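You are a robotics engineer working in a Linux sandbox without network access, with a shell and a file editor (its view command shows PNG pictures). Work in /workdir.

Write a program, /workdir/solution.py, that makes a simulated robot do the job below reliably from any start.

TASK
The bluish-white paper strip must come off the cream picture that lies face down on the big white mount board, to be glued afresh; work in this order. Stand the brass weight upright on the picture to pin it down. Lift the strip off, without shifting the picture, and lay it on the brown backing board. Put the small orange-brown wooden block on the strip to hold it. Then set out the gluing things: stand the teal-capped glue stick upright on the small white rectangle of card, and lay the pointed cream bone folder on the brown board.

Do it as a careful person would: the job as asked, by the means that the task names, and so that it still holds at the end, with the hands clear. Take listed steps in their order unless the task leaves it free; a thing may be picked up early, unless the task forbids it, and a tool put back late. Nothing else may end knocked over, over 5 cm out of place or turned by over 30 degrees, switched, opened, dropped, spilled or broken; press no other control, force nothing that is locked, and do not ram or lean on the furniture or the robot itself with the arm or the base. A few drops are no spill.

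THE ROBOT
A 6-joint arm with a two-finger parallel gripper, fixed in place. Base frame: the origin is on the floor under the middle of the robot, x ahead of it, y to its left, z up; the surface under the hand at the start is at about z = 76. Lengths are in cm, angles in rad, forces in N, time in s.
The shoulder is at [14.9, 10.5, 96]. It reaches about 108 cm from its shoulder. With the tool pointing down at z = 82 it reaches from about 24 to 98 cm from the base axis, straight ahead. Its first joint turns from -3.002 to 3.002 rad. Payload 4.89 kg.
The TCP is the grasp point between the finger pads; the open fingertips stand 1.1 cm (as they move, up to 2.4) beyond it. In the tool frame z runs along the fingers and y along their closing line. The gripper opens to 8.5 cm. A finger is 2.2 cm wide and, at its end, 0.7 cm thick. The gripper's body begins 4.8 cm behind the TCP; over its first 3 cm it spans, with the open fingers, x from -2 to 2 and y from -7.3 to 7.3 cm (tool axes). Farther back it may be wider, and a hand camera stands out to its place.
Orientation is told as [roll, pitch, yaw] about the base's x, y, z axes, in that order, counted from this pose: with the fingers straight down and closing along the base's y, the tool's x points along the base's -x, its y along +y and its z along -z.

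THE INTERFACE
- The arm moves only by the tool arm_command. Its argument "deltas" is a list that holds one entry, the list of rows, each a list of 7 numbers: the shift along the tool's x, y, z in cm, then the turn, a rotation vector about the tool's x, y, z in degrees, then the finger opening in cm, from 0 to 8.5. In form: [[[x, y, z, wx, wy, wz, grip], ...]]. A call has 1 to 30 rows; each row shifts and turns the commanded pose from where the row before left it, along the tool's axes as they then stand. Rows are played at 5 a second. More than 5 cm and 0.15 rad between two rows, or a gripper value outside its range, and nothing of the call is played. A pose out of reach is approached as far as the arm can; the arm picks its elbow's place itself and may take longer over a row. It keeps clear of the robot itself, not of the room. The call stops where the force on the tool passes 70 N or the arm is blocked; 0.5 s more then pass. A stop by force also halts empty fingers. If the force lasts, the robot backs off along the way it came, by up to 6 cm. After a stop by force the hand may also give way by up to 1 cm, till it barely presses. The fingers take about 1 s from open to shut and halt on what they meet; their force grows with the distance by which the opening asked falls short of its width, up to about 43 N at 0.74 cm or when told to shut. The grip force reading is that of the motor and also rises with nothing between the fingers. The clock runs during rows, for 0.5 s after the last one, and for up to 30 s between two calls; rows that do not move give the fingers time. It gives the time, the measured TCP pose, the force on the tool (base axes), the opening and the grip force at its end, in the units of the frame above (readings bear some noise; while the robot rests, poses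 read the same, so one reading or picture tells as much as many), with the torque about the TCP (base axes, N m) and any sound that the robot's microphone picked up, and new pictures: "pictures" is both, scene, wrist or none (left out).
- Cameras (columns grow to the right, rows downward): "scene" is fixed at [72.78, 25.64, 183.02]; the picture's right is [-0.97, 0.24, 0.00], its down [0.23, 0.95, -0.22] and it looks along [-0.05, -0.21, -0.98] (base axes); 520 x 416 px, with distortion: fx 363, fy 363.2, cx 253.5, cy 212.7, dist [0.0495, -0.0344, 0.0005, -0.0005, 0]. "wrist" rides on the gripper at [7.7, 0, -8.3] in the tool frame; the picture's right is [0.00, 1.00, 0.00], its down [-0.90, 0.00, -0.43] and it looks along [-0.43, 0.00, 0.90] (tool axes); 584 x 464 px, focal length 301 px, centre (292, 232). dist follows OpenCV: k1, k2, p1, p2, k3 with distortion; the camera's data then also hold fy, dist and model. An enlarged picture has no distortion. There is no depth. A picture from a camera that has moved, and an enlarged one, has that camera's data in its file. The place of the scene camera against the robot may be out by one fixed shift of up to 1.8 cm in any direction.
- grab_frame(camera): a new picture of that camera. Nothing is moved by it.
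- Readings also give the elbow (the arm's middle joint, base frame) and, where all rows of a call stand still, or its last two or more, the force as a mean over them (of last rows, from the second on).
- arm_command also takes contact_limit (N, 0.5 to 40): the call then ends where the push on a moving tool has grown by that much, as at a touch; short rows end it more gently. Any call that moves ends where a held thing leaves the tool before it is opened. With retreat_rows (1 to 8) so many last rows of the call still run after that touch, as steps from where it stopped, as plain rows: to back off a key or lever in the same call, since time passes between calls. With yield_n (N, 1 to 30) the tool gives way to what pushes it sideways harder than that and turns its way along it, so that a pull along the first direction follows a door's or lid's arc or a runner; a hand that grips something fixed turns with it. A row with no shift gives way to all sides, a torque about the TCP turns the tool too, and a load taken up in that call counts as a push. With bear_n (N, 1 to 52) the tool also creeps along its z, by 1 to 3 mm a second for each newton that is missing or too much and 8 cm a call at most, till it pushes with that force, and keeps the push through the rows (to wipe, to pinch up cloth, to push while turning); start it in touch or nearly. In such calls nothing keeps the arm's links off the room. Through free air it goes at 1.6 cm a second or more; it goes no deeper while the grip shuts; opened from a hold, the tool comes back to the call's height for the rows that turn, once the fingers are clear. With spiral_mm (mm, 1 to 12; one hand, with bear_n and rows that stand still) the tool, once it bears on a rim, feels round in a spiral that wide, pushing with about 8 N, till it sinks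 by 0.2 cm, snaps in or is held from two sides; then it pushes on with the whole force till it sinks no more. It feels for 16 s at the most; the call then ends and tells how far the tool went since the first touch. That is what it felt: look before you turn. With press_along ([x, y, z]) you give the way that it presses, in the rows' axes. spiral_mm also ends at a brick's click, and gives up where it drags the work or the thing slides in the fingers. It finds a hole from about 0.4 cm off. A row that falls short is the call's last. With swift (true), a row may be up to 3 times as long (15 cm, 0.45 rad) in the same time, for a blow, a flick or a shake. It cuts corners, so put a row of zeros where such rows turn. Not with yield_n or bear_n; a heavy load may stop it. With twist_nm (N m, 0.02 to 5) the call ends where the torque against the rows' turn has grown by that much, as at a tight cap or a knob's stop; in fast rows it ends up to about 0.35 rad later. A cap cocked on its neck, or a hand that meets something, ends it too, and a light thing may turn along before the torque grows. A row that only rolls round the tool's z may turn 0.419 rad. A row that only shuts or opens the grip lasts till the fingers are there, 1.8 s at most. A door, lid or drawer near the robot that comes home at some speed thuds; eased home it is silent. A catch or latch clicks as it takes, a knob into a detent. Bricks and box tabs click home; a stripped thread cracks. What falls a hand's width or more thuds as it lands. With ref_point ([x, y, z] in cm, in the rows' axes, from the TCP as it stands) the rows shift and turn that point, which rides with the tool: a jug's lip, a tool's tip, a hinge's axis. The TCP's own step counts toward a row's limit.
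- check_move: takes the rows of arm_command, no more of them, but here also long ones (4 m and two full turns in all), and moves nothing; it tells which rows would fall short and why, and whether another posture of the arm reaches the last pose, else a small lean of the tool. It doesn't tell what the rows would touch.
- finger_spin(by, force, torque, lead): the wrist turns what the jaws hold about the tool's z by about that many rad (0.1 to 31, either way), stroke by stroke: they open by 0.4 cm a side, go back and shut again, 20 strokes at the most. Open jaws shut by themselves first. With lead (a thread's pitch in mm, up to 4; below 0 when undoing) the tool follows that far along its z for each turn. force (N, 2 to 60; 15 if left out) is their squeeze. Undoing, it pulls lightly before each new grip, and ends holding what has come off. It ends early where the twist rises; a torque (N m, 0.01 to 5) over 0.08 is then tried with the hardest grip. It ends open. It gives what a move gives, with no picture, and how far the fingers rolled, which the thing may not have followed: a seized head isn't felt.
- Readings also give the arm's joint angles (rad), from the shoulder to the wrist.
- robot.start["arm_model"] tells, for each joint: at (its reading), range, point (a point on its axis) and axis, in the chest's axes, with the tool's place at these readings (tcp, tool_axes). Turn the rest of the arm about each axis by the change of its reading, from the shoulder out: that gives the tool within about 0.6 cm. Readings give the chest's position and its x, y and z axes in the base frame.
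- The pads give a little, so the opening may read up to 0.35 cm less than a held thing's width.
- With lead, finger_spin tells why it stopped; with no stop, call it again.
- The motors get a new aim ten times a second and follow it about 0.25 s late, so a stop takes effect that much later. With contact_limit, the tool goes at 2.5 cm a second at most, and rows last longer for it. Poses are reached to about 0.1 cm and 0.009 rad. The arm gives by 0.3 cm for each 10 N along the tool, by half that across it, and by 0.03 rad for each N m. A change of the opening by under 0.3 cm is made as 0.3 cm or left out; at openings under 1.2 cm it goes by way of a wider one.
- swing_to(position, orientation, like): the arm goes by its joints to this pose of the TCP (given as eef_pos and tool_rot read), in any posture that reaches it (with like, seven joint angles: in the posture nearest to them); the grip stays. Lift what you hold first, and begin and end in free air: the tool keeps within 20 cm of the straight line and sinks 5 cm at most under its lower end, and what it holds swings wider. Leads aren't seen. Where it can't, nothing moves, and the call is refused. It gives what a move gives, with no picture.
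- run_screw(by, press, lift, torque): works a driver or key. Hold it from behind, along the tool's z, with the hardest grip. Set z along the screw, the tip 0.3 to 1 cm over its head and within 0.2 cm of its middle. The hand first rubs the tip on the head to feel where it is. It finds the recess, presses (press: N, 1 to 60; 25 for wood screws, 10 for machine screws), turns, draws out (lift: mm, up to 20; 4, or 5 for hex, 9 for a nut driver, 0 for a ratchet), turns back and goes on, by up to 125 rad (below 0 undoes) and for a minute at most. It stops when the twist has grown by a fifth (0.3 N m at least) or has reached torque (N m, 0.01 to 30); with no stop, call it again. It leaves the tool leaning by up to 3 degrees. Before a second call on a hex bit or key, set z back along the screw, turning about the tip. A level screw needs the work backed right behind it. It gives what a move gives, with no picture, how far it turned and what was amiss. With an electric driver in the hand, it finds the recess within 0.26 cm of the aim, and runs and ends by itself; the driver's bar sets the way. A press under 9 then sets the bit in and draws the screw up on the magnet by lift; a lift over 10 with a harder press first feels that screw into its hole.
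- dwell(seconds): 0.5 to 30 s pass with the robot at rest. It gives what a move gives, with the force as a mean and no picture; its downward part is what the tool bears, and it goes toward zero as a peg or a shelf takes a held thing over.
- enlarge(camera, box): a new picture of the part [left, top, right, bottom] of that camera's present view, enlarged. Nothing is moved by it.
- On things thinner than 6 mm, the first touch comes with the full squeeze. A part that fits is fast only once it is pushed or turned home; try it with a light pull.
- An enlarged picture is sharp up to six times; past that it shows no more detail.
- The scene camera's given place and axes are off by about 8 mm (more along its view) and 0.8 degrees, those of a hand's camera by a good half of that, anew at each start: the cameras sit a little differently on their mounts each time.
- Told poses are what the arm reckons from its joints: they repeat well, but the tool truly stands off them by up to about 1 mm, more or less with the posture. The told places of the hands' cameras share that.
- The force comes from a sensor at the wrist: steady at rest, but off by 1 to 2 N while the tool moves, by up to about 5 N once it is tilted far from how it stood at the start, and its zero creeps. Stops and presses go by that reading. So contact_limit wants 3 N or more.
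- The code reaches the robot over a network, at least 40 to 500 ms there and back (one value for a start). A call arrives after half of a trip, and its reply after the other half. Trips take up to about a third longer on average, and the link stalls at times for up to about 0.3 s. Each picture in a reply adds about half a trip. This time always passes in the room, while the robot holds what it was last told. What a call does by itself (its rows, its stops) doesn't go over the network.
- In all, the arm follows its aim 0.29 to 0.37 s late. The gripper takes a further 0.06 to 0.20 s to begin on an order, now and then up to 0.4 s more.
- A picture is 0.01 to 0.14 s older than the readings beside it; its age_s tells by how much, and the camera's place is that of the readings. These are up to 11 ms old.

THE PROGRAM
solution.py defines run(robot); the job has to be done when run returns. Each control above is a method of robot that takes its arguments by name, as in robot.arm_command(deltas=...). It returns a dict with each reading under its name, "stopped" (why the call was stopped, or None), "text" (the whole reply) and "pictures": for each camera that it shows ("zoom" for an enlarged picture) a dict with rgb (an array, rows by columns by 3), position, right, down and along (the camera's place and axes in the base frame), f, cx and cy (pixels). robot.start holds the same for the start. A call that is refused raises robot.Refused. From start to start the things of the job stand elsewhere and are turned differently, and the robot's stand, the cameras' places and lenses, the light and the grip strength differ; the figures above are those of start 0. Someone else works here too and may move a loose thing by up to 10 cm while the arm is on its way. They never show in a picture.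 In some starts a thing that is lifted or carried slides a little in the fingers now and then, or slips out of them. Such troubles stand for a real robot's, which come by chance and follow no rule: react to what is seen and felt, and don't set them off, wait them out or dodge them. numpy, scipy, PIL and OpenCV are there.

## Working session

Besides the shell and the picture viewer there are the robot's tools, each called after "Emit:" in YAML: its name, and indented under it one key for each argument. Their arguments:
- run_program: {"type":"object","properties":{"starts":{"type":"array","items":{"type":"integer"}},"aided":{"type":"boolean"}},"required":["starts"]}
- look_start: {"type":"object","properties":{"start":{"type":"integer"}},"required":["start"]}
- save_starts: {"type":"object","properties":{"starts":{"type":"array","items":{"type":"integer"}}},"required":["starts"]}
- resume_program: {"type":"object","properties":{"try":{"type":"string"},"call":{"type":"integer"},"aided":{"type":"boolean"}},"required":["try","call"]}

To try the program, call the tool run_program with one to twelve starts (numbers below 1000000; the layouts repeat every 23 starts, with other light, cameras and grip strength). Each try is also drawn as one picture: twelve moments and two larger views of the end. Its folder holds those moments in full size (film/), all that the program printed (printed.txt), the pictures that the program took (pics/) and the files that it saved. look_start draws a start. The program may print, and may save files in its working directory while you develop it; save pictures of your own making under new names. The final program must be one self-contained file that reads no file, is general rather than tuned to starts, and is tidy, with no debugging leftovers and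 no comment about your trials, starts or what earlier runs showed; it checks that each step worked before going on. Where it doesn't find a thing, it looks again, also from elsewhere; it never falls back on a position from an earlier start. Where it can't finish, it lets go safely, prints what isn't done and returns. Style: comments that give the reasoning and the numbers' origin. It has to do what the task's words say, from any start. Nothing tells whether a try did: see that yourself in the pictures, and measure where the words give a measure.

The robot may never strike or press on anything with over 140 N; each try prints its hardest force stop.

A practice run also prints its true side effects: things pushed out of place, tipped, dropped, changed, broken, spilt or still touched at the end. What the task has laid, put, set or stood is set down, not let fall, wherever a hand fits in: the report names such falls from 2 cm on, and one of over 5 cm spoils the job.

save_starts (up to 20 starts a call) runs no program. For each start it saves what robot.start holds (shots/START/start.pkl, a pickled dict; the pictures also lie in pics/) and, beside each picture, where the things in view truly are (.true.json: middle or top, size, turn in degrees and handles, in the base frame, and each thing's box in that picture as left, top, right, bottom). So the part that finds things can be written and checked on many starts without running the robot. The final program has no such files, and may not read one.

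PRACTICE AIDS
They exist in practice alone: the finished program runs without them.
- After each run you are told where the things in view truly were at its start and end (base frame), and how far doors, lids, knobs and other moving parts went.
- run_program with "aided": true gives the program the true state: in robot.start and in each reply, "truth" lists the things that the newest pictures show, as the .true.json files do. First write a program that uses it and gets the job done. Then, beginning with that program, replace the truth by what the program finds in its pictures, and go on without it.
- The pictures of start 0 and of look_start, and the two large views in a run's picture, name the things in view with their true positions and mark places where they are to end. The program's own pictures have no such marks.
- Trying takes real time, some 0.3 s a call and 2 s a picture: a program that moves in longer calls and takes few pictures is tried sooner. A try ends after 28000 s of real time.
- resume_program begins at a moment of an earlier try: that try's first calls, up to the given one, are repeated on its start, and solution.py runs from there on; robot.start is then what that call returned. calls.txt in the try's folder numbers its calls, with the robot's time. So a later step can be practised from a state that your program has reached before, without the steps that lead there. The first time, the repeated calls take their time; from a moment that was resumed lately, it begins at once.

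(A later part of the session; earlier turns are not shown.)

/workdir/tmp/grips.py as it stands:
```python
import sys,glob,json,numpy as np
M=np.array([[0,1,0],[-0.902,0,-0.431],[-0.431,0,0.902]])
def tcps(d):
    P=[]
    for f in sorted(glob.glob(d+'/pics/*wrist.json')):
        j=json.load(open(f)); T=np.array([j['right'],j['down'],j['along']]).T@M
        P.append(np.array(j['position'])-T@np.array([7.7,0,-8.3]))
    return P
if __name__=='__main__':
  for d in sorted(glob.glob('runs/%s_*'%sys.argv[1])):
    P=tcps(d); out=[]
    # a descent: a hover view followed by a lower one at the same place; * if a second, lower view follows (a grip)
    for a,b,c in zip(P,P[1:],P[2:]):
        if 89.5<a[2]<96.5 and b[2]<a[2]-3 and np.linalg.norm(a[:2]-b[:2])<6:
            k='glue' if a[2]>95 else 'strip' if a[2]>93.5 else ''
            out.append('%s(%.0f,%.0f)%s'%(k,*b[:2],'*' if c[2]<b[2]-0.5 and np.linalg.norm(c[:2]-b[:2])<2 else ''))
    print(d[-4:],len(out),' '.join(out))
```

Emit:
run_program:
  starts: [4037,4038,4039,4040,4041,4042,4043,4044,4045,4046,4047]
  aided: false

```text
start 4037: the program ran to its end; ended at 292 s after 160 calls; force stops 0; side effects: none; picture: runs/064_start4037/film.png
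truly, at the start (base frame, cm): brass paper weight middle [71.8, 1.7, 78.2], turned -67.0 degrees; watercolour picture middle [92.5, -22.1, 76.1], its own corners [[101.3, -35.9, 76.2], [100.2, -7.6, 76.2], [83.8, -8.2, 76.2], [84.9, -36.5, 76.2]], 100% lying open; picture's paper strip middle [85.7, -22.5, 76.2], its own corners [[89.2, -37.1, 76.3], [86.9, -7.5, 76.3], [82.2, -7.9, 76.2], [84.5, -37.5, 76.2]], 100% lying open; brown backing board middle [94.0, 20.0, 76.1], turned 90.0 degrees; pine offcut middle [85.5, 0.6, 76.7], turned -178.0 degrees; glue stick middle [66.8, -9.0, 80.8], turned 138.0 degrees; mount board offcut middle [56.3, -31.9, 76.1], turned -35.0 degrees; bone folder middle [72.8, -23.2, 76.3], turned 111.0 degrees; far turn button middle [51.1, 25.9, 79.2], turned to 0.0 degrees (shut 0.0, open 90.0); filler sheet middle [63.5, 27.1, 78.5], its own corners [[73.0, 11.6, 78.5], [73.0, 42.6, 78.5], [54.0, 42.6, 78.5], [54.0, 11.6, 78.5]], 100% lying open; white window mat middle [63.5, 27.1, 78.4], turned 90.0 degrees; clear acrylic pane middle [63.5, 27.1, 78.2], turned 90.0 degrees; right turn button middle [62.3, 46.1, 79.2], turned to 0.0 degrees (shut 0.0, open 90.0); pine picture frame middle [63.5, 27.1, 77.5], turned 90.0 degrees; near turn button middle [75.9, 28.3, 79.2], turned to 0.0 degrees (shut 0.0, open 90.0); left turn button middle [64.7, 8.1, 79.2], turned to 0.0 degrees (shut 0.0, open 90.0)
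truly, at the end (base frame, cm): brass paper weight middle [92.1, -14.8, 78.2], turned -6.0 degrees; watercolour picture middle [92.5, -22.1, 76.1], its own corners [[101.3, -35.9, 76.2], [100.2, -7.6, 76.2], [83.8, -8.2, 76.2], [84.9, -36.5, 76.2]], 100% lying open; picture's paper strip middle [93.0, 20.4, 76.4], its own corners [[95.4, 6.2, 76.4], [95.4, 34.6, 76.4], [90.8, 34.7, 76.3], [90.8, 6.2, 76.3]], 100% lying open; brown backing board middle [94.0, 20.1, 76.1], turned 90.0 degrees; pine offcut middle [93.2, 13.0, 77.0], turned -89.0 degrees; glue stick middle [56.5, -32.0, 81.0], turned 107.0 degrees; mount board offcut middle [56.3, -31.9, 76.1], turned -35.0 degrees; bone folder middle [86.5, 26.0, 76.6], turned -90.0 degrees; aluminium ruler middle [72.8, -48.3, 76.4], turned 92.0 degrees; green pencil middle [54.5, -6.5, 76.4], turned 74.0 degrees; eraser middle [85.7, -47.6, 76.9], turned 33.0 degrees; second length of tape middle [85.8, -55.4, 77.5], its own corners [[86.9, -54.0, 76.1], [85.5, -57.3, 76.1], [85.5, -56.9, 79.0], [86.8, -54.1, 79.0]], 19% lying open; white mount board middle [92.4, -21.8, 76.1], turned 92.0 degrees
truly, parts that move: far turn button turns from 0 (shut) to 90 (open) degrees: 0 at the start, 0 to 0 on the way, 0 at the end; right turn button turns from 0 (shut) to 90 (open) degrees: 0 at the start, 0 to 0 on the way, 0 at the end; near turn button turns from 0 (shut) to 90 (open) degrees: 0 at the start, 0 to 0 on the way, 0 at the end; left turn button turns from 0 (shut) to 90 (open) degrees: 0 at the start, 0 to 0 on the way, 0 at the end

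start 4038: the program ran to its end; ended at 460 s after 231 calls; force stops 0; side effects: none; picture: runs/064_start4038/film.png
truly, at the start (base frame, cm): brass paper weight middle [66.8, -9.6, 78.2], turned 138.0 degrees; watercolour picture middle [87.5, -27.0, 76.1], its own corners [[96.3, -40.8, 76.2], [95.2, -12.6, 76.2], [78.8, -13.2, 76.2], [79.9, -41.5, 76.2]], 100% lying open; picture's paper strip middle [80.7, -27.5, 76.2], its own corners [[84.2, -42.1, 76.3], [81.9, -12.5, 76.3], [77.2, -12.8, 76.2], [79.5, -42.5, 76.2]], 100% lying open; brown backing board middle [92.9, 16.6, 76.1], turned 106.0 degrees; pine offcut middle [62.5, -24.0, 76.7], turned -169.0 degrees; glue stick middle [63.5, -2.1, 80.8], turned 168.0 degrees; mount board offcut middle [61.7, -39.1, 76.1], turned -9.0 degrees; bone folder middle [69.5, -33.9, 76.3], turned 90.0 degrees; green pencil middle [49.5, -11.5, 76.4], turned 74.0 degrees; left turn button middle [59.7, 3.1, 79.2], turned to 0.0 degrees (shut 0.0, open 90.0)
truly, at the end (base frame, cm): brass paper weight middle [88.4, -33.9, 78.2], turned 104.0 degrees; watercolour picture middle [87.5, -27.0, 76.1], its own corners [[96.3, -40.8, 76.2], [95.2, -12.6, 76.2], [78.8, -13.2, 76.2], [79.9, -41.5, 76.2]], 100% lying open; picture's paper strip middle [93.6, 17.3, 76.4], its own corners [[100.1, 4.4, 76.4], [92.5, 31.7, 76.4], [87.9, 30.7, 76.3], [95.8, 2.9, 76.3]], 100% lying open; brown backing board middle [92.9, 16.6, 76.1], turned 106.0 degrees; pine offcut middle [91.8, 23.5, 77.0], turned -75.0 degrees; glue stick middle [61.7, -39.1, 81.0], turned 138.0 degrees; mount board offcut middle [61.7, -39.1, 76.1], turned -9.0 degrees; bone folder middle [85.4, 14.5, 76.6], turned 106.0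 degrees; aluminium ruler middle [67.8, -53.3, 76.4], turned 92.0 degrees; eraser middle [80.7, -52.5, 76.9], turned 33.0 degrees; second length of tape middle [80.9, -60.4, 77.5], its own corners [[81.9, -59.0, 76.1], [80.5, -62.2, 76.1], [80.5, -61.8, 79.0], [81.9, -59.1, 79.0]], 19% lying open; white mount board middle [87.4, -26.8, 76.1], turned 92.0 degrees; third length of tape middle [83.6, -59.2, 77.5], its own corners [[85.1, -60.1, 76.1], [82.0, -59.0, 76.1], [81.9, -59.1, 79.0], [85.0, -60.0, 79.0]], 18% lying open; green pencil middle [49.5, -11.5, 76.4], turned 74.0 degrees; opened tape roll middle [82.9, -61.4, 77.5], turned 90.0 degrees
truly, parts that move: left turn button turns from 0 (shut) to 90 (open) degrees: 0 at the start, 0 to 0 on the way, 0 at the end; near turn button turns from 0 (shut) to 90 (open) degrees: 0 at the start, 0 to 0 on the way, 0 at the end; far turn button turns from 0 (shut) to 90 (open) degrees: 0 at the start, 0 to 0 on the way, 0 at the end; right turn button turns from 0 (shut) to 90 (open) degrees: 0 at the start, 0 to 0 on the way, 0 at the end

start 4039: the program ran to its end; ended at 305 s after 160 calls; force stops 0; side effects: none; picture: runs/064_start4039/film.png
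truly, at the start (base frame, cm): brass paper weight middle [65.5, -22.4, 78.2], turned -157.0 degrees; watercolour picture middle [92.5, -32.1, 76.1], its own corners [[101.3, -45.9, 76.2], [100.2, -17.6, 76.2], [83.8, -18.2, 76.2], [84.9, -46.5, 76.2]], 100% lying open; picture's paper strip middle [85.7, -32.5, 76.2], its own corners [[89.2, -47.1, 76.3], [86.9, -17.5, 76.3], [82.2, -17.9, 76.2], [84.5, -47.5, 76.2]], 100% lying open; brown backing board middle [94.8, 14.8, 76.1], turned -106.0 degrees; pine offcut middle [59.6, -5.7, 76.7], turned 0.0 degrees; glue stick middle [53.8, -28.8, 80.8], turned -154.0 degrees; mount board offcut middle [64.6, -35.6, 76.1], turned -128.0 degrees; bone folder middle [71.3, -47.6, 76.3], turned -7.0 degrees; far turn button middle [51.1, 15.9, 79.2], turned to 0.0 degrees (shut 0.0, open 90.0); left turn button middle [64.7, -1.9, 79.2], turned to 0.0 degrees (shut 0.0, open 90.0); filler sheet middle [63.5, 17.1, 78.5], its own corners [[73.0, 1.6, 78.5], [73.0, 32.6, 78.5], [54.0, 32.6, 78.5], [54.0, 1.6, 78.5]], 100% lying open; white window mat middle [63.5, 17.1, 78.4], turned 90.0 degrees; clear acrylic pane middle [63.5, 17.1, 78.2], turned 90.0 degrees; pine picture frame middle [63.5, 17.1, 77.5], turned 90.0 degrees; near turn button middle [75.9, 18.3, 79.2], turned to 0.0 degrees (shut 0.0, open 90.0); green pencil middle [54.5, -16.5, 76.4], turned 74.0 degrees
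truly, at the end (base frame, cm): brass paper weight middle [92.1, -24.7, 78.2], turned -154.0 degrees; watercolour picture middle [92.6, -32.1, 76.1], its own corners [[101.5, -45.8, 76.2], [100.1, -17.5, 76.2], [83.7, -18.4, 76.2], [85.2, -46.6, 76.2]], 100% lying open; picture's paper strip middle [94.1, 16.4, 76.4], its own corners [[92.0, 2.6, 76.4], [100.3, 28.8, 76.4], [95.9, 30.1, 76.3], [87.6, 4.1, 76.3]], 100% lying open; brown backing board middle [94.8, 14.8, 76.1], turned -106.0 degrees; pine offcut middle [96.7, 24.6, 77.0], turned -108.0 degrees; glue stick middle [64.6, -35.6, 81.0], turned -154.0 degrees; mount board offcut middle [64.6, -35.6, 76.1], turned -128.0 degrees; bone folder middle [89.2, 22.7, 76.6], turned 74.0 degrees; green pencil middle [54.5, -16.5, 76.4], turned 74.0 degrees; aluminium ruler middle [72.8, -58.3, 76.4], turned 92.0 degrees; white mount board middle [92.4, -31.8, 76.1], turned 92.0 degrees; eraser middle [85.7, -57.6, 76.9], turned 33.0 degrees; left turn button middle [64.7, -1.9, 79.2], turned to 0.0 degrees (shut 0.0, open 90.0); second length of tape middle [85.8, -65.4, 77.5], its own corners [[86.9, -64.0, 76.1], [85.5, -67.3, 76.1], [85.5, -66.9, 79.0], [86.8, -64.1, 79.0]], 19% lying open; third length of tape middle [88.6, -64.2, 77.5], its own corners [[90.1, -65.1, 76.1], [87.0, -64.0, 76.1], [86.9, -64.1, 79.0], [90.0, -65.0, 79.0]], 18% lying open
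truly, parts that move: far turn button turns from 0 (shut) to 90 (open) degrees: 0 at the start, 0 to 0 on the way, 0 at the end; left turn button turns from 0 (shut) to 90 (open) degrees: 0 at the start, 0 to 0 on the way, 0 at the end; near turn button turns from 0 (shut) to 90 (open) degrees: 0 at the start, 0 to 0 on the way, 0 at the end; right turn button turns from 0 (shut) to 90 (open) degrees: 0 at the start, 0 to 0 on the way, 0 at the end

start 4040: the program ran to its end; ended at 400 s after 225 calls; force stops 0; side effects: none; picture: runs/064_start4040/film.png
truly, at the start (base frame, cm): brass paper weight middle [48.3, 76.2, 78.2], turned 62.0 degrees; watercolour picture middle [37.9, 47.5, 76.1], its own corners [[24.1, 38.7, 76.2], [52.4, 39.8, 76.2], [51.8, 56.2, 76.2], [23.5, 55.1, 76.2]], 100% lying open; picture's paper strip middle [37.5, 54.3, 76.2], its own corners [[22.9, 50.8, 76.3], [52.5, 53.1, 76.3], [52.1, 57.8, 76.2], [22.5, 55.5, 76.2]], 100% lying open; brown backing board middle [80.0, 44.0, 76.1], turned 2.0 degrees; pine offcut middle [47.6, 67.5, 76.7], turned 113.0 degrees; glue stick middle [63.4, 58.2, 80.8], turned -129.0 degrees; mount board offcut middle [30.9, 81.7, 76.1], turned -19.0 degrees; bone folder middle [34.1, 65.6, 76.3], turned -153.0 degrees; third length of tape middle [5.8, 51.4, 77.5], its own corners [[4.9, 49.9, 76.1], [6.0, 53.0, 76.1], [5.9, 53.1, 79.0], [5.0, 50.0, 79.0]], 18% lying open; fourth length of tape middle [3.2, 49.9, 77.5], its own corners [[1.6, 50.6, 76.1], [4.8, 49.9, 76.1], [4.9, 50.0, 79.0], [1.6, 50.7, 79.0]], 19% lying open; opened tape roll middle [3.6, 52.1, 77.5], turned 0.0 degrees; eraser middle [12.4, 54.3, 76.9], turned -57.0 degrees; aluminium ruler middle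 [11.7, 67.2, 76.4], turned 2.0 degrees; white mount board middle [38.2, 47.6, 76.1], turned 2.0 degrees
truly, at the end (base frame, cm): brass paper weight middle [31.2, 46.6, 78.2], turned 39.0 degrees; watercolour picture middle [38.0, 47.5, 76.1], its own corners [[24.2, 38.7, 76.2], [52.4, 39.8, 76.2], [51.8, 56.2, 76.2], [23.5, 55.1, 76.2]], 100% lying open; picture's paper strip middle [79.4, 46.0, 76.4], its own corners [[65.1, 43.1, 76.4], [93.9, 44.0, 76.4], [93.9, 48.6, 76.3], [64.8, 47.7, 76.3]], 100% lying open; brown backing board middle [80.0, 44.0, 76.1], turned 2.0 degrees; pine offcut middle [72.9, 45.8, 77.0], turned 2.0 degrees; glue stick middle [30.9, 81.7, 81.0], turned -119.0 degrees; mount board offcut middle [30.9, 81.7, 76.1], turned -19.0 degrees; bone folder middle [80.0, 36.5, 76.6], turned -178.0 degrees; green pencil middle [53.5, 85.5, 76.4], turned -16.0 degrees; aluminium ruler middle [11.7, 67.2, 76.4], turned 2.0 degrees; white mount board middle [38.2, 47.6, 76.1], turned 2.0 degrees; left turn button middle [68.1, 75.3, 79.2], turned to 0.0 degrees (shut 0.0, open 90.0)
truly, parts that move: left turn button turns from 0 (shut) to 90 (open) degrees: 0 at the start, 0 to 0 on the way, 0 at the end; far turn button turns from 0 (shut) to 90 (open) degrees: 0 at the start, 0 to 0 on the way, 0 at the end; near turn button turns from 0 (shut) to 90 (open) degrees: 0 at the start, 0 to 0 on the way, 0 at the end

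start 4041: the program ran to its end; ended at 333 s after 148 calls; force stops 0; side effects: none; picture: runs/064_start4041/film.png
truly, at the start (base frame, cm): brass paper weight middle [65.8, -6.6, 78.2], turned -80.0 degrees; watercolour picture middle [92.5, -27.1, 76.1], its own corners [[101.3, -40.9, 76.2], [100.2, -12.6, 76.2], [83.8, -13.2, 76.2], [84.9, -41.5, 76.2]], 100% lying open; picture's paper strip middle [85.7, -27.5, 76.2], its own corners [[89.2, -42.1, 76.3], [86.9, -12.5, 76.3], [82.2, -12.9, 76.2], [84.5, -42.5, 76.2]], 100% lying open; brown backing board middle [97.5, 18.4, 76.1], turned 79.0 degrees; pine offcut middle [78.1, -31.0, 76.7], turned -94.0 degrees; glue stick middle [62.2, -16.1, 80.8], turned -101.0 degrees; mount board offcut middle [58.8, -36.8, 76.1], turned 39.0 degrees; bone folder middle [73.3, -41.2, 76.3], turned -82.0 degrees; far turn button middle [51.1, 20.9, 79.2], turned to 0.0 degrees (shut 0.0, open 90.0); filler sheet middle [63.5, 22.1, 78.5], its own corners [[73.0, 6.6, 78.5], [73.0, 37.6, 78.5], [54.0, 37.6, 78.5], [54.0, 6.6, 78.5]], 100% lying open; white window mat middle [63.5, 22.1, 78.4], turned 90.0 degrees; clear acrylic pane middle [63.5, 22.1, 78.2], turned 90.0 degrees; left turn button middle [64.7, 3.1, 79.2], turned to 0.0 degrees (shut 0.0, open 90.0); pine picture frame middle [63.5, 22.1, 77.5], turned 90.0 degrees; near turn button middle [75.9, 23.3, 79.2], turned to 0.0 degrees (shut 0.0, open 90.0); right turn button middle [62.3, 41.1, 79.2], turned to 0.0 degrees (shut 0.0, open 90.0)
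truly, at the end (base frame, cm): brass paper weight middle [92.2, -19.9, 78.2], turned -112.0 degrees; watercolour picture middle [92.5, -27.1, 76.1], its own corners [[101.2, -40.9, 76.2], [100.2, -12.6, 76.2], [83.8, -13.2, 76.2], [84.8, -41.5, 76.2]], 100% lying open; picture's paper strip middle [95.9, 18.6, 76.5], its own corners [[95.4, 3.9, 76.4], [101.3, 32.2, 76.4], [96.8, 33.3, 76.3], [90.8, 4.7, 76.3]], 100% lying open; brown backing board middle [97.5, 18.4, 76.1], turned 79.0 degrees; pine offcut middle [94.4, 12.1, 77.0], turned 77.0 degrees; glue stick middle [58.9, -37.0, 81.0], turned -131.0 degrees; mount board offcut middle [58.8, -36.8, 76.1], turned 39.0 degrees; bone folder middle [90.6, 25.7, 76.6], turned 79.0 degrees; aluminium ruler middle [72.8, -53.3, 76.4], turned 92.0 degrees; green pencil middle [54.5, -11.5, 76.4], turned 74.0 degrees; eraser middle [85.7, -52.6, 76.9], turned 33.0 degrees; white mount board middle [92.4, -26.8, 76.1], turned 92.0 degrees; second length of tape middle [85.8, -60.4, 77.5], its own corners [[86.9, -59.0, 76.1], [85.5, -62.3, 76.1], [85.5, -61.9, 79.0], [86.8, -59.1, 79.0]], 19% lying open; third length of tape middle [88.6, -59.2, 77.5], its own corners [[90.1, -60.1, 76.1], [87.0, -59.0, 76.1], [86.9, -59.1, 79.0], [90.0, -60.0, 79.0]], 18% lying open; opened tape roll middle [87.9, -61.4, 77.5], turned 90.0 degrees
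truly, parts that move: far turn button turns from 0 (shut) to 90 (open) degrees: 0 at the start, 0 to 0 on the way, 0 at the end; left turn button turns from 0 (shut) to 90 (open) degrees: 0 at the start, 0 to 0 on the way, 0 at the end; near turn button turns from 0 (shut) to 90 (open) degrees: 0 at the start, 0 to 0 on the way, 0 at the end; right turn button turns from 0 (shut) to 90 (open) degrees: 0 at the start, 0 to 0 on the way, 0 at the end

start 4042: the program ran to its end; ended at 411 s after 196 calls; force stops 0; side effects: none; picture: runs/064_start4042/film.png
truly, at the start (base frame, cm): brass paper weight middle [74.8, -10.0, 78.2], turned 89.0 degrees; watercolour picture middle [92.5, -27.0, 76.1], its own corners [[101.3, -40.8, 76.2], [100.2, -12.6, 76.2], [83.8, -13.2, 76.2], [84.9, -41.5, 76.2]], 100% lying open; picture's paper strip middle [85.7, -27.5, 76.2], its own corners [[89.2, -42.1, 76.3], [86.9, -12.5, 76.3], [82.2, -12.8, 76.2], [84.5, -42.5, 76.2]], 100% lying open; brown backing board middle [95.1, 18.6, 76.1], turned 88.0 degrees; pine offcut middle [72.7, -26.2, 76.7], turned -35.0 degrees; glue stick middle [61.5, -16.5, 80.8], turned -77.0 degrees; mount board offcut middle [50.8, -42.0, 76.1], turned 101.0 degrees; bone folder middle [74.1, -38.9, 76.3], turned -73.0 degrees; green pencil middle [54.5, -11.5, 76.4], turned 74.0 degrees
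truly, at the end (base frame, cm): brass paper weight middle [92.1, -19.8, 78.2], turned 90.0 degrees; watercolour picture middle [92.7, -27.0, 76.1], its own corners [[101.8, -40.7, 76.2], [100.0, -12.4, 76.2], [83.6, -13.4, 76.2], [85.4, -41.7, 76.2]], 100% lying open; picture's paper strip middle [93.2, 19.6, 76.5], its own corners [[95.1, 6.0, 76.4], [96.2, 32.9, 76.3], [91.6, 33.2, 76.7], [90.4, 6.1, 76.3]], 97% lying open; brown backing board middle [95.1, 18.6, 76.1], turned 88.0 degrees; pine offcut middle [93.0, 11.9, 77.0], turned 87.0 degrees; glue stick middle [50.9, -41.9, 81.0], turned -107.0 degrees; mount board offcut middle [50.8, -42.0, 76.1], turned 101.0 degrees; bone folder middle [87.3, 24.9, 76.6], turned 87.0 degrees; aluminium ruler middle [72.8, -53.3, 76.4], turned 92.0 degrees; green pencil middle [54.5, -11.5, 76.4], turned 74.0 degrees; eraser middle [85.7, -52.5, 76.9], turned 33.0 degrees
truly, parts that move: left turn button turns from 0 (shut) to 90 (open) degrees: 0 at the start, 0 to 0 on the way, 0 at the end; near turn button turns from 0 (shut) to 90 (open) degrees: 0 at the start, 0 to 0 on the way, 0 at the end; far turn button turns from 0 (shut) to 90 (open) degrees: 0 at the start, 0 to 0 on the way, 0 at the end; right turn button turns from 0 (shut) to 90 (open) degrees: 0 at the start, 0 to 0 on the way, 0 at the end

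start 4043: the program ran to its end; ended at 315 s after 149 calls; force stops 0; side effects: none; picture: runs/064_start4043/film.png
truly, at the start (base frame, cm): brass paper weight middle [78.9, 0.9, 78.2], turned -112.0 degrees; watercolour picture middle [87.5, -22.0, 76.1], its own corners [[96.3, -35.8, 76.2], [95.2, -7.6, 76.2], [78.8, -8.2, 76.2], [79.9, -36.5, 76.2]], 100% lying open; picture's paper strip middle [80.7, -22.5, 76.2], its own corners [[84.2, -37.1, 76.3], [81.9, -7.5, 76.3], [77.2, -7.8, 76.2], [79.5, -37.5, 76.2]], 100% lying open; brown backing board middle [89.2, 28.4, 76.1], turned 74.0 degrees; pine offcut middle [69.2, -10.9, 76.7], turned 135.0 degrees; glue stick middle [69.1, -18.6, 80.8], turned -164.0 degrees; mount board offcut middle [47.0, -23.1, 76.1], turned 104.0 degrees; bone folder middle [67.4, -24.0, 76.3], turned 5.0 degrees; green pencil middle [49.5, -6.5, 76.4], turned 74.0 degrees; left turn button middle [59.7, 8.1, 79.2], turned to 0.0 degrees (shut 0.0, open 90.0)
truly, at the end (base frame, cm): brass paper weight middle [88.5, -28.7, 78.2], turned -143.0 degrees; watercolour picture middle [87.5, -22.0, 76.1], its own corners [[96.3, -35.8, 76.2], [95.1, -7.5, 76.2], [78.7, -8.2, 76.2], [79.9, -36.5, 76.2]], 100% lying open; picture's paper strip middle [90.3, 25.5, 76.4], its own corners [[88.7, 11.7, 76.4], [96.3, 38.1, 76.4], [91.8, 39.4, 76.3], [84.3, 13.0, 76.3]], 100% lying open; brown backing board middle [89.2, 28.4, 76.1], turned 74.0 degrees; pine offcut middle [88.7, 20.4, 77.0], turned -106.0 degrees; glue stick middle [47.1, -23.0, 81.0], turned -164.0 degrees; mount board offcut middle [47.0, -23.1, 76.1], turned 104.0 degrees; bone folder middle [81.8, 30.4, 76.6], turned 74.0 degrees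; green pencil middle [49.5, -6.5, 76.4], turned 74.0 degrees; left turn button middle [59.7, 8.1, 79.2], turned to 0.0 degrees (shut 0.0, open 90.0); aluminium ruler middle [67.8, -48.3, 76.4], turned 92.0 degrees
truly, parts that move: left turn button turns from 0 (shut) to 90 (open) degrees: 0 at the start, 0 to 0 on the way, 0 at the end; near turn button turns from 0 (shut) to 90 (open) degrees: 0 at the start, 0 to 0 on the way, 0 at the end; far turn button turns from 0 (shut) to 90 (open) degrees: 0 at the start, 0 to 0 on the way, 0 at the end; right turn button turns from 0 (shut) to 90 (open) degrees: 0 at the start, 0 to 0 on the way, 0 at the end

start 4044: the program ran to its end; ended at 288 s after 154 calls; force stops 0; side effects: none; picture: runs/064_start4044/film.png
truly, at the start (base frame, cm): brass paper weight middle [75.9, 47.6, 78.2], turned 179.0 degrees; watercolour picture middle [39.2, 42.1, 76.1], its own corners [[23.2, 45.7, 76.2], [44.0, 26.5, 76.2], [55.1, 38.5, 76.2], [34.4, 57.7, 76.2]], 100% lying open; picture's paper strip middle [43.7, 47.2, 76.2], its own corners [[30.9, 55.1, 76.3], [53.5, 35.8, 76.3], [56.5, 39.3, 76.2], [33.9, 58.7, 76.2]], 100% lying open; brown backing board middle [76.7, 5.5, 76.1], turned 138.0 degrees; pine offcut middle [63.3, 38.7, 76.7], turned -41.0 degrees; glue stick middle [70.5, 36.1, 80.8], turned -138.0 degrees; mount board offcut middle [57.1, 65.8, 76.1], turned -111.0 degrees; bone folder middle [66.3, 50.5, 76.3], turned 45.0 degrees; white mount board middle [39.5, 42.0, 76.1], turned -43.0 degrees; eraser middle [26.0, 65.0, 76.9], turned -102.0 degrees; third length of tape middle [19.2, 67.6, 77.5], its own corners [[17.6, 67.2, 76.1], [20.5, 68.6, 76.1], [20.5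, 68.7, 79.0], [17.6, 67.2, 79.0]], 18% lying open
truly, at the end (base frame, cm): watercolour picture middle [39.2, 42.1, 76.1], its own corners [[23.2, 45.7, 76.2], [44.0, 26.5, 76.2], [55.1, 38.5, 76.2], [34.4, 57.7, 76.2]], 100% lying open; picture's paper strip middle [79.2, 6.2, 76.4], its own corners [[67.3, 13.6, 76.4], [87.9, -4.7, 76.4], [91.0, -1.2, 76.3], [70.4, 17.1, 76.3]], 100% lying open; brown backing board middle [76.7, 5.5, 76.1], turned 138.0 degrees; pine offcut middle [83.1, 2.8, 77.0], turned -42.0 degrees; glue stick middle [57.1, 65.7, 81.0], turned -108.0 degrees; mount board offcut middle [57.1, 65.8, 76.1], turned -111.0 degrees; bone folder middle [71.6, 0.1, 76.6], turned -42.0 degrees; green pencil middle [77.1, 58.0, 76.4], turned -61.0 degrees; aluminium ruler middle [34.5, 74.6, 76.4], turned -43.0 degrees; white mount board middle [39.5, 42.0, 76.1], turned -43.0 degrees; eraser middle [26.0, 65.0, 76.9], turned -102.0 degrees; left turn button middle [80.2, 40.4, 79.2], turned to 0.0 degrees (shut 0.0, open 90.0); second length of tape middle [20.3, 70.4, 77.5], its own corners [[20.6, 68.7, 76.1], [19.3, 72.0, 76.1], [19.6, 71.7, 79.0], [20.5, 68.8, 79.0]], 19% lying open; third length of tape middle [19.2, 67.6, 77.5], its own corners [[17.6, 67.2, 76.1], [20.5, 68.6, 76.1], [20.5, 68.7, 79.0], [17.6, 67.2, 79.0]], 18% lying open
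truly, parts that move: left turn button turns from 0 (shut) to 90 (open) degrees: 0 at the start, 0 to 0 on the way, 0 at the end; far turn button turns from 0 (shut) to 90 (open) degrees: 0 at the start, 0 to 0 on the way, 0 at the end; near turn button turns from 0 (shut) to 90 (open) degrees: 0 at the start, 0 to 0 on the way, 0 at the end; right turn button turns from 0 (shut) to 90 (open) degrees: 0 at the start, 0 to 0 on the way, 0 at the end

start 4045: the program ran to its end; ended at 370 s after 196 calls; force stops 0; side effects: none; picture: runs/064_start4045/film.png
truly, at the start (base frame, cm): brass paper weight middle [70.7, -12.7, 78.2], turned 112.0 degrees; watercolour picture middle [87.5, -27.1, 76.1], its own corners [[96.3, -40.9, 76.2], [95.2, -12.6, 76.2], [78.8, -13.2, 76.2], [79.9, -41.5, 76.2]], 100% lying open; picture's paper strip middle [80.7, -27.5, 76.2], its own corners [[84.2, -42.1, 76.3], [81.9, -12.5, 76.3], [77.2, -12.9, 76.2], [79.5, -42.5, 76.2]], 100% lying open; brown backing board middle [89.5, 17.4, 76.1], turned 78.0 degrees; pine offcut middle [59.9, -16.2, 76.7], turned -4.0 degrees; glue stick middle [57.0, -5.0, 80.8], turned 5.0 degrees; mount board offcut middle [52.8, -37.6, 76.1], turned 112.0 degrees; bone folder middle [70.0, -25.0, 76.3], turned -83.0 degrees; far turn button middle [46.1, 20.9, 79.2], turned to 0.0 degrees (shut 0.0, open 90.0); filler sheet middle [58.5, 22.1, 78.5], its own corners [[68.0, 6.6, 78.5], [68.0, 37.6, 78.5], [49.0, 37.6, 78.5], [49.0, 6.6, 78.5]], 100% lying open; white window mat middle [58.5, 22.1, 78.4], turned 90.0 degrees; pine picture frame middle [58.5, 22.1, 77.5], turned 90.0 degrees; right turn button middle [57.3, 41.1, 79.2], turned to 0.0 degrees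 (shut 0.0, open 90.0); near turn button middle [70.9, 23.3, 79.2], turned to 0.0 degrees (shut 0.0, open 90.0); left turn button middle [59.7, 3.1, 79.2], turned to 0.0 degrees (shut 0.0, open 90.0)
truly, at the end (base frame, cm): brass paper weight middle [88.4, -33.9, 78.2], turned 141.0 degrees; watercolour picture middle [87.5, -27.1, 76.1], its own corners [[96.3, -40.9, 76.2], [95.2, -12.6, 76.2], [78.8, -13.2, 76.2], [79.9, -41.5, 76.2]], 100% lying open; picture's paper strip middle [91.0, 15.8, 76.4], its own corners [[90.4, 1.8, 76.4], [96.2, 28.7, 76.4], [91.6, 29.7, 76.3], [85.8, 2.8, 76.3]], 100% lying open; brown backing board middle [89.5, 17.4, 76.1], turned 78.0 degrees; pine offcut middle [89.8, 10.2, 77.0], turned 78.0 degrees; glue stick middle [52.9, -37.7, 81.0], turned -42.0 degrees; mount board offcut middle [52.8, -37.6, 76.1], turned 112.0 degrees; bone folder middle [82.0, 18.9, 76.6], turned 79.0 degrees; aluminium ruler middle [67.8, -53.3, 76.4], turned 92.0 degrees; green pencil middle [49.5, -11.5, 76.4], turned 74.0 degrees; eraser middle [80.7, -52.6, 76.9], turned 33.0 degrees; second length of tape middle [80.8, -60.4, 77.5], its own corners [[81.9, -59.0, 76.1], [80.5, -62.3, 76.1], [80.5, -61.9, 79.0], [81.8, -59.1, 79.0]], 19% lying open; white mount board middle [87.4, -26.8, 76.1], turned 92.0 degrees; third length of tape middle [83.6, -59.2, 77.5], its own corners [[85.1, -60.1, 76.1], [82.0, -59.0, 76.1], [81.9, -59.1, 79.0], [85.0, -60.0, 79.0]], 18% lying open; opened tape roll middle [82.9, -61.4, 77.5], turned 90.0 degrees
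truly, parts that move: far turn button turns from 0 (shut) to 90 (open) degrees: 0 at the start, 0 to 0 on the way, 0 at the end; right turn button turns from 0 (shut) to 90 (open) degrees: 0 at the start, 0 to 0 on the way, 0 at the end; near turn button turns from 0 (shut) to 90 (open) degrees: 0 at the start, 0 to 0 on the way, 0 at the end; left turn button turns from 0 (shut) to 90 (open) degrees: 0 at the start, 0 to 0 on the way, 0 at the end

start 4046: the program ran to its end; ended at 303 s after 145 calls; force stops 0; side effects: none; picture: runs/064_start4046/film.png
truly, at the start (base frame, cm): brass paper weight middle [63.1, -2.6, 78.2], turned 67.0 degrees; watercolour picture middle [87.5, -22.1, 76.1], its own corners [[96.3, -35.9, 76.2], [95.2, -7.6, 76.2], [78.8, -8.2, 76.2], [79.9, -36.5, 76.2]], 100% lying open; picture's paper strip middle [80.7, -22.5, 76.2], its own corners [[84.2, -37.1, 76.3], [81.9, -7.5, 76.3], [77.2, -7.9, 76.2], [79.5, -37.5, 76.2]], 100% lying open; brown backing board middle [90.0, 22.6, 76.1], turned -74.0 degrees; pine offcut middle [69.0, -16.3, 76.7], turned 5.0 degrees; glue stick middle [65.4, -22.2, 80.8], turned 71.0 degrees; mount board offcut middle [49.5, -26.3, 76.1], turned -166.0 degrees; bone folder middle [62.2, -34.5, 76.3], turned -112.0 degrees; far turn button middle [46.1, 25.9, 79.2], turned to 0.0 degrees (shut 0.0, open 90.0); filler sheet middle [58.5, 27.1, 78.5], its own corners [[68.0, 11.6, 78.5], [68.0, 42.6, 78.5], [49.0, 42.6, 78.5], [49.0, 11.6, 78.5]], 100% lying open; white window mat middle [58.5, 27.1, 78.4], turned 90.0 degrees; clear acrylic pane middle [58.5, 27.1, 78.2], turned 90.0 degrees; pine picture frame middle [58.5, 27.1, 77.5], turned 90.0 degrees;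 left turn button middle [59.7, 8.1, 79.2], turned to 0.0 degrees (shut 0.0, open 90.0); near turn button middle [70.9, 28.3, 79.2], turned to 0.0 degrees (shut 0.0, open 90.0); right turn button middle [57.3, 46.1, 79.2], turned to 0.0 degrees (shut 0.0, open 90.0)
truly, at the end (base frame, cm): brass paper weight middle [88.4, -29.0, 78.2], turned 35.0 degrees; watercolour picture middle [87.5, -22.1, 76.1], its own corners [[96.3, -35.8, 76.2], [95.1, -7.6, 76.2], [78.7, -8.3, 76.2], [79.9, -36.5, 76.2]], 100% lying open; picture's paper strip middle [91.8, 23.4, 76.4], its own corners [[98.3, 10.6, 76.4], [89.7, 37.5, 76.4], [85.3, 36.1, 76.3], [93.8, 9.3, 76.3]], 100% lying open; brown backing board middle [90.0, 22.6, 76.1], turned -74.0 degrees; pine offcut middle [89.9, 29.3, 77.0], turned 108.0 degrees; glue stick middle [49.7, -26.5, 81.0], turned 70.0 degrees; mount board offcut middle [49.5, -26.3, 76.1], turned -166.0 degrees; bone folder middle [82.6, 20.3, 76.6], turned -74.0 degrees; green pencil middle [49.5, -6.5, 76.4], turned 74.0 degrees; aluminium ruler middle [67.8, -48.3, 76.4], turned 92.0 degrees; left turn button middle [59.7, 8.1, 79.2], turned to 0.0 degrees (shut 0.0, open 90.0); eraser middle [80.7, -47.6, 76.9], turned 33.0 degrees
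truly, parts that move: far turn button turns from 0 (shut) to 90 (open) degrees: 0 at the start, 0 to 0 on the way, 0 at the end; left turn button turns from 0 (shut) to 90 (open) degrees: 0 at the start, 0 to 0 on the way, 0 at the end; near turn button turns from 0 (shut) to 90 (open) degrees: 0 at the start, 0 to 0 on the way, 0 at the end; right turn button turns from 0 (shut) to 90 (open) degrees: 0 at the start, 0 to 0 on the way, 0 at the end

start 4047: the program ran to its end; ended at 367 s after 157 calls; force stops 0; side effects: none; picture: runs/064_start4047/film.png
truly, at the start (base frame, cm): brass paper weight middle [63.4, -49.9, 78.2], turned -15.0 degrees; watercolour picture middle [47.5, -27.9, 76.1], its own corners [[38.7, -14.1, 76.2], [39.8, -42.4, 76.2], [56.2, -41.8, 76.2], [55.1, -13.5, 76.2]], 100% lying open; picture's paper strip middle [54.3, -27.5, 76.2], its own corners [[50.8, -12.9, 76.3], [53.1, -42.5, 76.3], [57.8, -42.1, 76.2], [55.5, -12.5, 76.2]], 100% lying open; brown backing board middle [46.0, -70.0, 76.1], turned -90.0 degrees; pine offcut middle [73.3, -22.7, 76.7], turned 50.0 degrees; glue stick middle [78.8, -37.9, 80.8], turned -106.0 degrees; mount board offcut middle [87.0, -24.3, 76.1], turned -49.0 degrees; bone folder middle [82.1, -8.4, 76.3], turned 172.0 degrees; eraser middle [54.3, -2.4, 76.9], turned -147.0 degrees; third length of tape middle [51.4, 4.2, 77.5], its own corners [[49.9, 5.1, 76.1], [53.0, 4.0, 76.1], [53.1, 4.1, 79.0], [50.0, 5.0, 79.0]], 18% lying open; white mount board middle [47.6, -28.2, 76.1], turned -88.0 degrees; second length of tape middle [54.2, 5.4, 77.5], its own corners [[53.1, 4.0, 76.1], [54.5, 7.3, 76.1], [54.5, 6.9, 79.0], [53.2, 4.1, 79.0]], 19% lying open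; opened tape roll middle [52.1, 6.4, 77.5], turned -90.0 degrees; fourth length of tape middle [49.9, 6.8, 77.5], its own corners [[50.6, 8.4, 76.1], [49.9, 5.2, 76.1], [50.0, 5.1, 79.0], [50.7, 8.4, 79.0]], 19% lying open; aluminium ruler middle [67.2, -1.7, 76.4], turned -88.0 degrees
truly, at the end (base frame, cm): brass paper weight middle [46.5, -21.3, 78.2], turned 5.0 degrees; watercolour picture middle [47.4, -27.9, 76.1], its own corners [[38.8, -14.1, 76.2], [39.7, -42.4, 76.2], [56.1, -41.8, 76.2], [55.2, -13.5, 76.2]], 100% lying open; picture's paper strip middle [47.8, -69.4, 76.4], its own corners [[45.1, -55.3, 76.4], [45.5, -83.7, 76.4], [50.1, -83.8, 76.3], [49.7, -55.1, 76.3]], 100% lying open; brown backing board middle [46.0, -70.0, 76.1], turned -90.0 degrees; pine offcut middle [47.8, -63.2, 77.0], turned -90.0 degrees; glue stick middle [87.0, -24.5, 81.0], turned -106.0 degrees; mount board offcut middle [87.0, -24.3, 76.1], turned -49.0 degrees; bone folder middle [38.4, -70.1, 76.6], turned 90.0 degrees; green pencil middle [85.5, -43.5, 76.4], turned -106.0 degrees; aluminium ruler middle [67.2, -1.7, 76.4], turned -88.0 degrees; left turn button middle [75.3, -58.1, 79.2], turned to 0.0 degrees (shut 0.0, open 90.0)
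truly, parts that move: left turn button turns from 0 (shut) to 90 (open) degrees: 0 at the start, 0 to 0 on the way, 0 at the end; near turn button turns from 0 (shut) to 90 (open) degrees: 0 at the start, 0 to 0 on the way, 0 at the end; far turn button turns from 0 (shut) to 90 (open) degrees: 0 at the start, 0 to 0 on the way, 0 at the end
```

```bash
cd /workdir && cp solution.py tmp/final_063.py; python3 tmp/grips.py 063; python3 tmp/grips.py 064; cat runs/063_*/printed.txt runs/064_*/printed.txt; awk '{printf "%s:%s%s ", $1,$2,($4=="grab_frame"?"g":"")}' runs/064_start4042/calls.txt | cut -c1-1300; echo; ls runs/064_start4042/pics | grep png | tr '\n' ' ' | cut -c1-500
```

```text
4025 6 (68,-2)* strip(81,-28) (66,-20)* glue(61,-11)* glue(57,-24)* (66,-34)*
4026 5 (57,-7)* strip(80,-27) (59,-21)* glue(59,-14)* (59,-41)*
4027 5 (81,2)* strip(86,-23) (76,-18)* glue(60,-11)* (77,-33)*
4028 7 (64,1)* strip(81,-23) (59,-11)* glue(69,-13)* glue(61,-23)* (67,-23) (62,-28)*
4029 6 (52,-45)* strip(59,-23) (77,-34)* glue(67,-36)* (74,-20)* (53,-60)
4030 5 (64,-3)* strip(81,-22) (57,-12)* glue(61,-21)* (72,-34)*
4031 6 (65,-50)* strip(62,-30) (50,-51)* glue(58,-63)* glue(69,-55)* (85,-32)*
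4032 5 (67,-3)* strip(81,-28) (48,-25)* glue(72,-17)* (68,-38)*
4033 5 (73,-44)* strip(64,-18) (74,-7)* glue(75,-32)* (88,-3)*
4034 5 (87,2)* strip(86,-23) (62,-35)* glue(79,14)* (71,-15)*
4035 5 (71,-3)* strip(81,-28) (68,-15)* glue(54,-24)* (68,-27)*
4036 5 (60,-11)* strip(81,-28) (67,-16)* glue(74,-1)* (71,-29)*
4037 6 (72,2)* strip(86,-23) (86,1)* glue(67,-9)* (73,-23) (74,-16)*
4038 9 (67,-10) (58,-9)* strip(80,-27) (62,-24)* (69,-14)* glue(63,-2)* glue(63,-2)* (69,-34)* (71,-24)*
4039 5 (66,-22)* strip(86,-32) (60,-6)* glue(54,-28)* (72,-47)*
4040 9 (48,76)* (43,70)* (40,64)* strip(38,54) (48,67)* glue(63,58)* glue(48,72)* (34,65)* (66,56)*
4041 5 (66,-7)* strip(85,-28) (78,-31)* glue(62,-16)* (73,-41)*
4042 6 (75,-10)* strip(86,-27) strip(86,-29) (73,-26)* glue(62,-17)* (74,-39)*
4043 5 (79,1)* strip(81,-22) (69,-11)* glue(69,-18)* (67,-24)*
4044 5 (76,48)* strip(44,47) (63,39)* glue(71,36)* (67,51)*
4045 7 (71,-13)* (71,-13)* strip(81,-27) (60,-16)* glue(57,-5)* glue(57,-17)* (70,-25)*
4046 5 (63,-3)* strip(81,-23) (70,-16)* glue(65,-23)* (62,-35)*
4047 6 (63,-50) (71,-50)* strip(54,-28) (73,-23)* glue(79,-38)* (82,-9)*
1:5.7 2:6.1g 3:9.8 4:10.2g 5:16.1 6:16.5g 7:23.5 8:23.9g 9:24.6g 10:25.1g 11:25.6g 12:26.2g 13:26.8g 14:27.3g 15:27.9g 16:28.5g 17:32.1 18:32.4g 19:35.1 20:35.5g 21:37.5 22:41.2 23:42.7 24:43.1g 25:46.4 26:46.8g 27:50.8 28:55.1 29:55.5g 30:57.2 31:60.3 32:63.4 33:65.1 34:66.7 35:68.1 36:70.0 37:70.3g 38:75.2 39:75.5g 40:80.8 41:81.2g 42:84.9 43:90.1 44:93.2 45:93.6g 46:98.8 47:100.6 48:102.2 49:103.9 50:105.1 51:106.9 52:109.8 53:111.6 54:119.8 55:121.1 56:122.4 57:123.9 58:126.3 59:128.4 60:130.0 61:131.4 62:135.2 63:135.6g 64:140.0 65:140.4g 66:141.1g 67:141.6g 68:142.2g 69:142.7g 70:143.3g 71:143.9g 72:144.4g 73:145.0g 74:147.9 75:148.3g 76:151.2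 77:156.4 78:159.6 79:160.0g 80:164.7 81:166.5 82:168.2 83:169.8 84:171.0 85:172.9 86:175.6 87:177.4 88:181.5 89:182.7 90:190.6 91:195.6 92:196.0g 93:200.3 94:203.2 95:204.8 96:208.7 97:210.1 98:211.7 99:213.2 100:215.0 101:215.4g 102:220.5 103:220.9g 104:223.5 105:223.8g 106:226.3 107:229.9 108:232.4 109:232.7g 110:235.0 111:238.4 112:239.6 113:240.1g 114:243.7 115:251.5 116:253.2 117:253.6g 118:255.6 119:258.2 120:261.3 121:263.2 122:264.9 123:266.3 124:269.7 125:270.0g 126:277.0 127:277.4g 128:280.6 129:281.0g 130:283.1 131:283.4g 132:285.6 133:289.2 134:289.6g 135:293.0 136:293.4g 137:297.2 138:297.6g 139:299.3 140:299.7g 141:301.4

000_scene.png 000_wrist.png 003_wrist.png 005_wrist.png 008_wrist.png 011_wrist.png 012_wrist.png 013_wrist.png 014_wrist.png 015_wrist.png 016_wrist.png 017_wrist.png 018_wrist.png 019_wrist.png 022_wrist.png 024_wrist.png 030_wrist.png 032_wrist.png 036_wrist.png 047_wrist.png 050_wrist.png 053_wrist.png 058_wrist.png 082_wrist.png 084_wrist.png 085_wrist.png 086_wrist.png 087_wrist.png 088_wrist.png 090_wrist.png 091_wrist.png 092_wrist.png 093_wrist.png 095_wrist.png 101_wrist.png 117_wrist.
```

```bash
cd /workdir && python3 - <<'E'
from PIL import Image, ImageDraw
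fs=['053','058','082','101']
M=Image.new('RGB',(584*2,464*2))
for i,f in enumerate(fs):
    im=Image.open(f'runs/064_start4042/pics/{f}_wrist.png').convert('RGB'); ImageDraw.Draw(im).text((5,5),f,fill=(255,0,0))
    M.paste(im,((i%2)*584,(i//2)*464))
M.save('tmp/m4042.png')
E
cat > solution.py <<'E'
def show(tag, r):
    T = {t['name']: t for t in r.get('truth') or []}
    s = T.get("picture's paper strip"); b = T.get('watercolour picture')
    print(tag, r['eef_pos'], r['tool_rot'], 'F', r['ft_force'], 'w', r['width'], r['gripper_force'], (r['stopped'] or '')[:60],
          s and (s['own_corners'][::2], s['top_z']), b and (b['own_corners'][::2], b['top_z']))
def run(robot):
    show('start', robot.start)
    show('hold', robot.arm_command(deltas=[[[0]*7]], pictures='wrist'))
E
```

```text
(no output)
```

View /workdir/tmp/m4042.png

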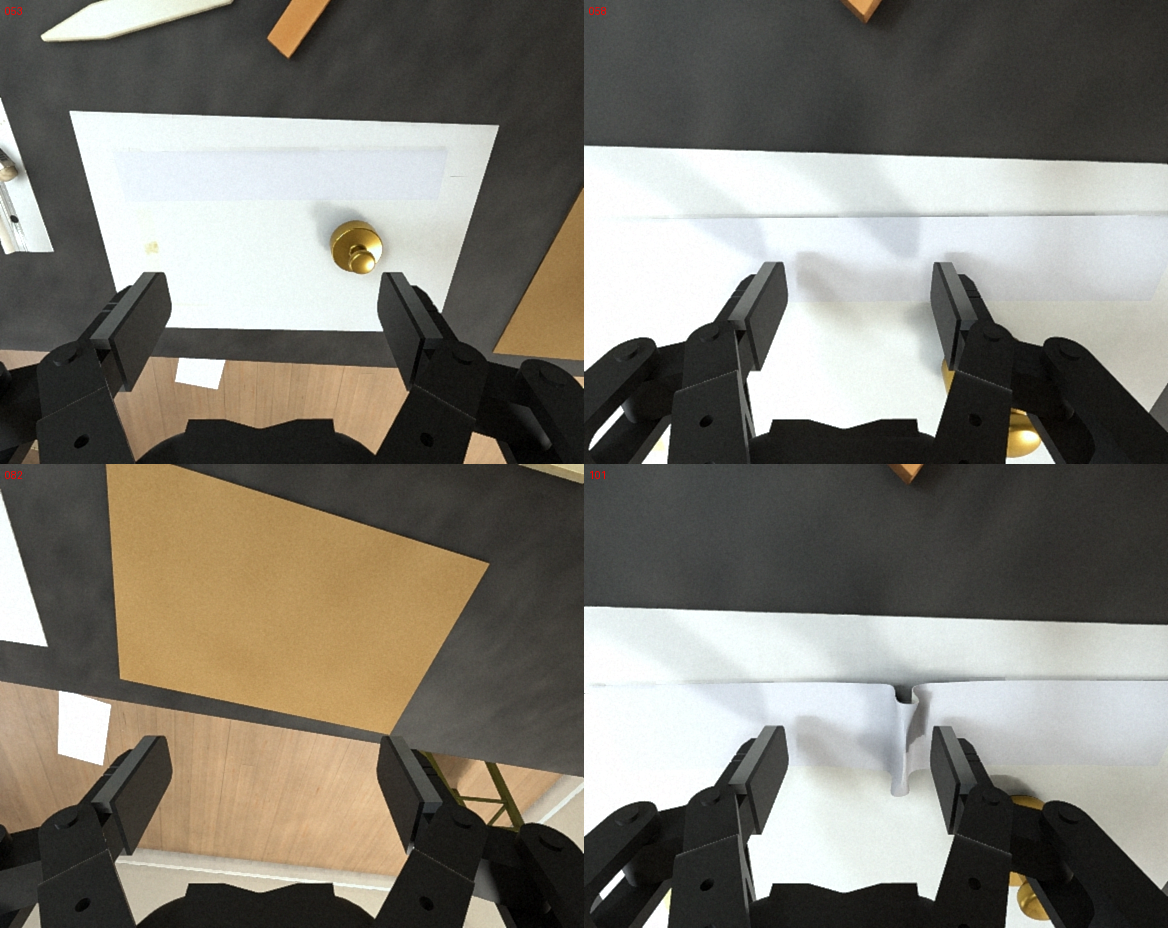

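Emit:
resume_program:
  try: "064_start4042"
  call: 54
  aided: true

```text
start 4042: the program ran to its end; ended at 121 s after 1 calls; force stops 0; side effects: strip is still touched; picture: runs/065_start4042/film.png
truly, at the start (base frame, cm): brass paper weight middle [74.8, -10.0, 78.2], turned 89.0 degrees; watercolour picture middle [92.5, -27.0, 76.1], its own corners [[101.3, -40.8, 76.2], [100.2, -12.6, 76.2], [83.8, -13.2, 76.2], [84.9, -41.5, 76.2]], 100% lying open; picture's paper strip middle [85.7, -27.5, 76.2], its own corners [[89.2, -42.1, 76.3], [86.9, -12.5, 76.3], [82.2, -12.8, 76.2], [84.5, -42.5, 76.2]], 100% lying open; brown backing board middle [95.1, 18.6, 76.1], turned 88.0 degrees; pine offcut middle [72.7, -26.2, 76.7], turned -35.0 degrees; glue stick middle [61.5, -16.5, 80.8], turned -77.0 degrees; mount board offcut middle [50.8, -42.0, 76.1], turned 101.0 degrees; bone folder middle [74.1, -38.9, 76.3], turned -73.0 degrees; green pencil middle [54.5, -11.5, 76.4], turned 74.0 degrees
truly, at the end (base frame, cm): brass paper weight middle [92.1, -19.7, 78.2], turned 89.0 degrees; watercolour picture middle [92.6, -27.0, 76.1], its own corners [[101.5, -40.7, 76.2], [100.1, -12.5, 76.2], [83.7, -13.3, 76.2], [85.1, -41.6, 76.2]], 100% lying open; picture's paper strip middle [85.7, -27.5, 76.3], its own corners [[88.8, -40.3, 76.2], [87.0, -14.5, 76.2], [82.4, -14.9, 76.3], [84.2, -40.6, 76.2]], 94% lying open; brown backing board middle [95.1, 18.6, 76.1], turned 88.0 degrees; pine offcut middle [72.7, -26.2, 76.7], turned -35.0 degrees; glue stick middle [61.5, -16.5, 80.8], turned -77.0 degrees; mount board offcut middle [50.8, -42.0, 76.1], turned 101.0 degrees; bone folder middle [74.1, -38.9, 76.3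], turned -73.0 degrees; white mount board middle [92.4, -26.8, 76.1], turned 92.0 degrees; eraser middle [85.7, -52.5, 76.9], turned 33.0 degrees; aluminium ruler middle [72.8, -53.3, 76.4], turned 92.0 degrees; third length of tape middle [88.6, -59.2, 77.5], its own corners [[90.1, -60.1, 76.1], [87.0, -59.0, 76.1], [86.9, -59.1, 79.0], [90.0, -60.0, 79.0]], 18% lying open; second length of tape middle [85.9, -60.4, 77.5], its own corners [[86.9, -59.0, 76.1], [85.5, -62.2, 76.1], [85.5, -61.8, 79.0], [86.9, -59.1, 79.0]], 19% lying open; opened tape roll middle [87.9, -61.4, 77.5], turned 90.0 degrees; green pencil middle [54.5, -11.5, 76.4], turned 74.0 degrees; left turn button middle [64.7, 3.1, 79.2], turned to 0.0 degrees (shut 0.0, open 90.0)
truly, parts that move: left turn button turns from 0 (shut) to 90 (open) degrees: 0 at the start, 0 to 0 on the way, 0 at the end; near turn button turns from 0 (shut) to 90 (open) degrees: 0 at the start, 0 to 0 on the way, 0 at the end; far turn button turns from 0 (shut) to 90 (open) degrees: 0 at the start, 0 to 0 on the way, 0 at the end; right turn button turns from 0 (shut) to 90 (open) degrees: 0 at the start, 0 to 0 on the way, 0 at the end
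start [85.86, -27.15, 78.7] [0.003, 0.002, 0.07] F [-0.7, 2.0, 4.0] w 0.31 5.2  ([[88.8, -40.3, 76.2], [82.4, -14.9, 76.3]], 77.8) ([[101.5, -40.7, 76.2], [83.7, -13.3, 76.2]], 76.2)
hold [85.86, -27.15, 78.7] [0.003, 0.002, 0.07] F [-0.7, 2.0, 3.8] w 0.31 5.0  ([[88.8, -40.3, 76.2], [82.4, -14.9, 76.3]], 77.8) ([[101.5, -40.7, 76.2], [83.7, -13.3, 76.2]], 76.2)
```

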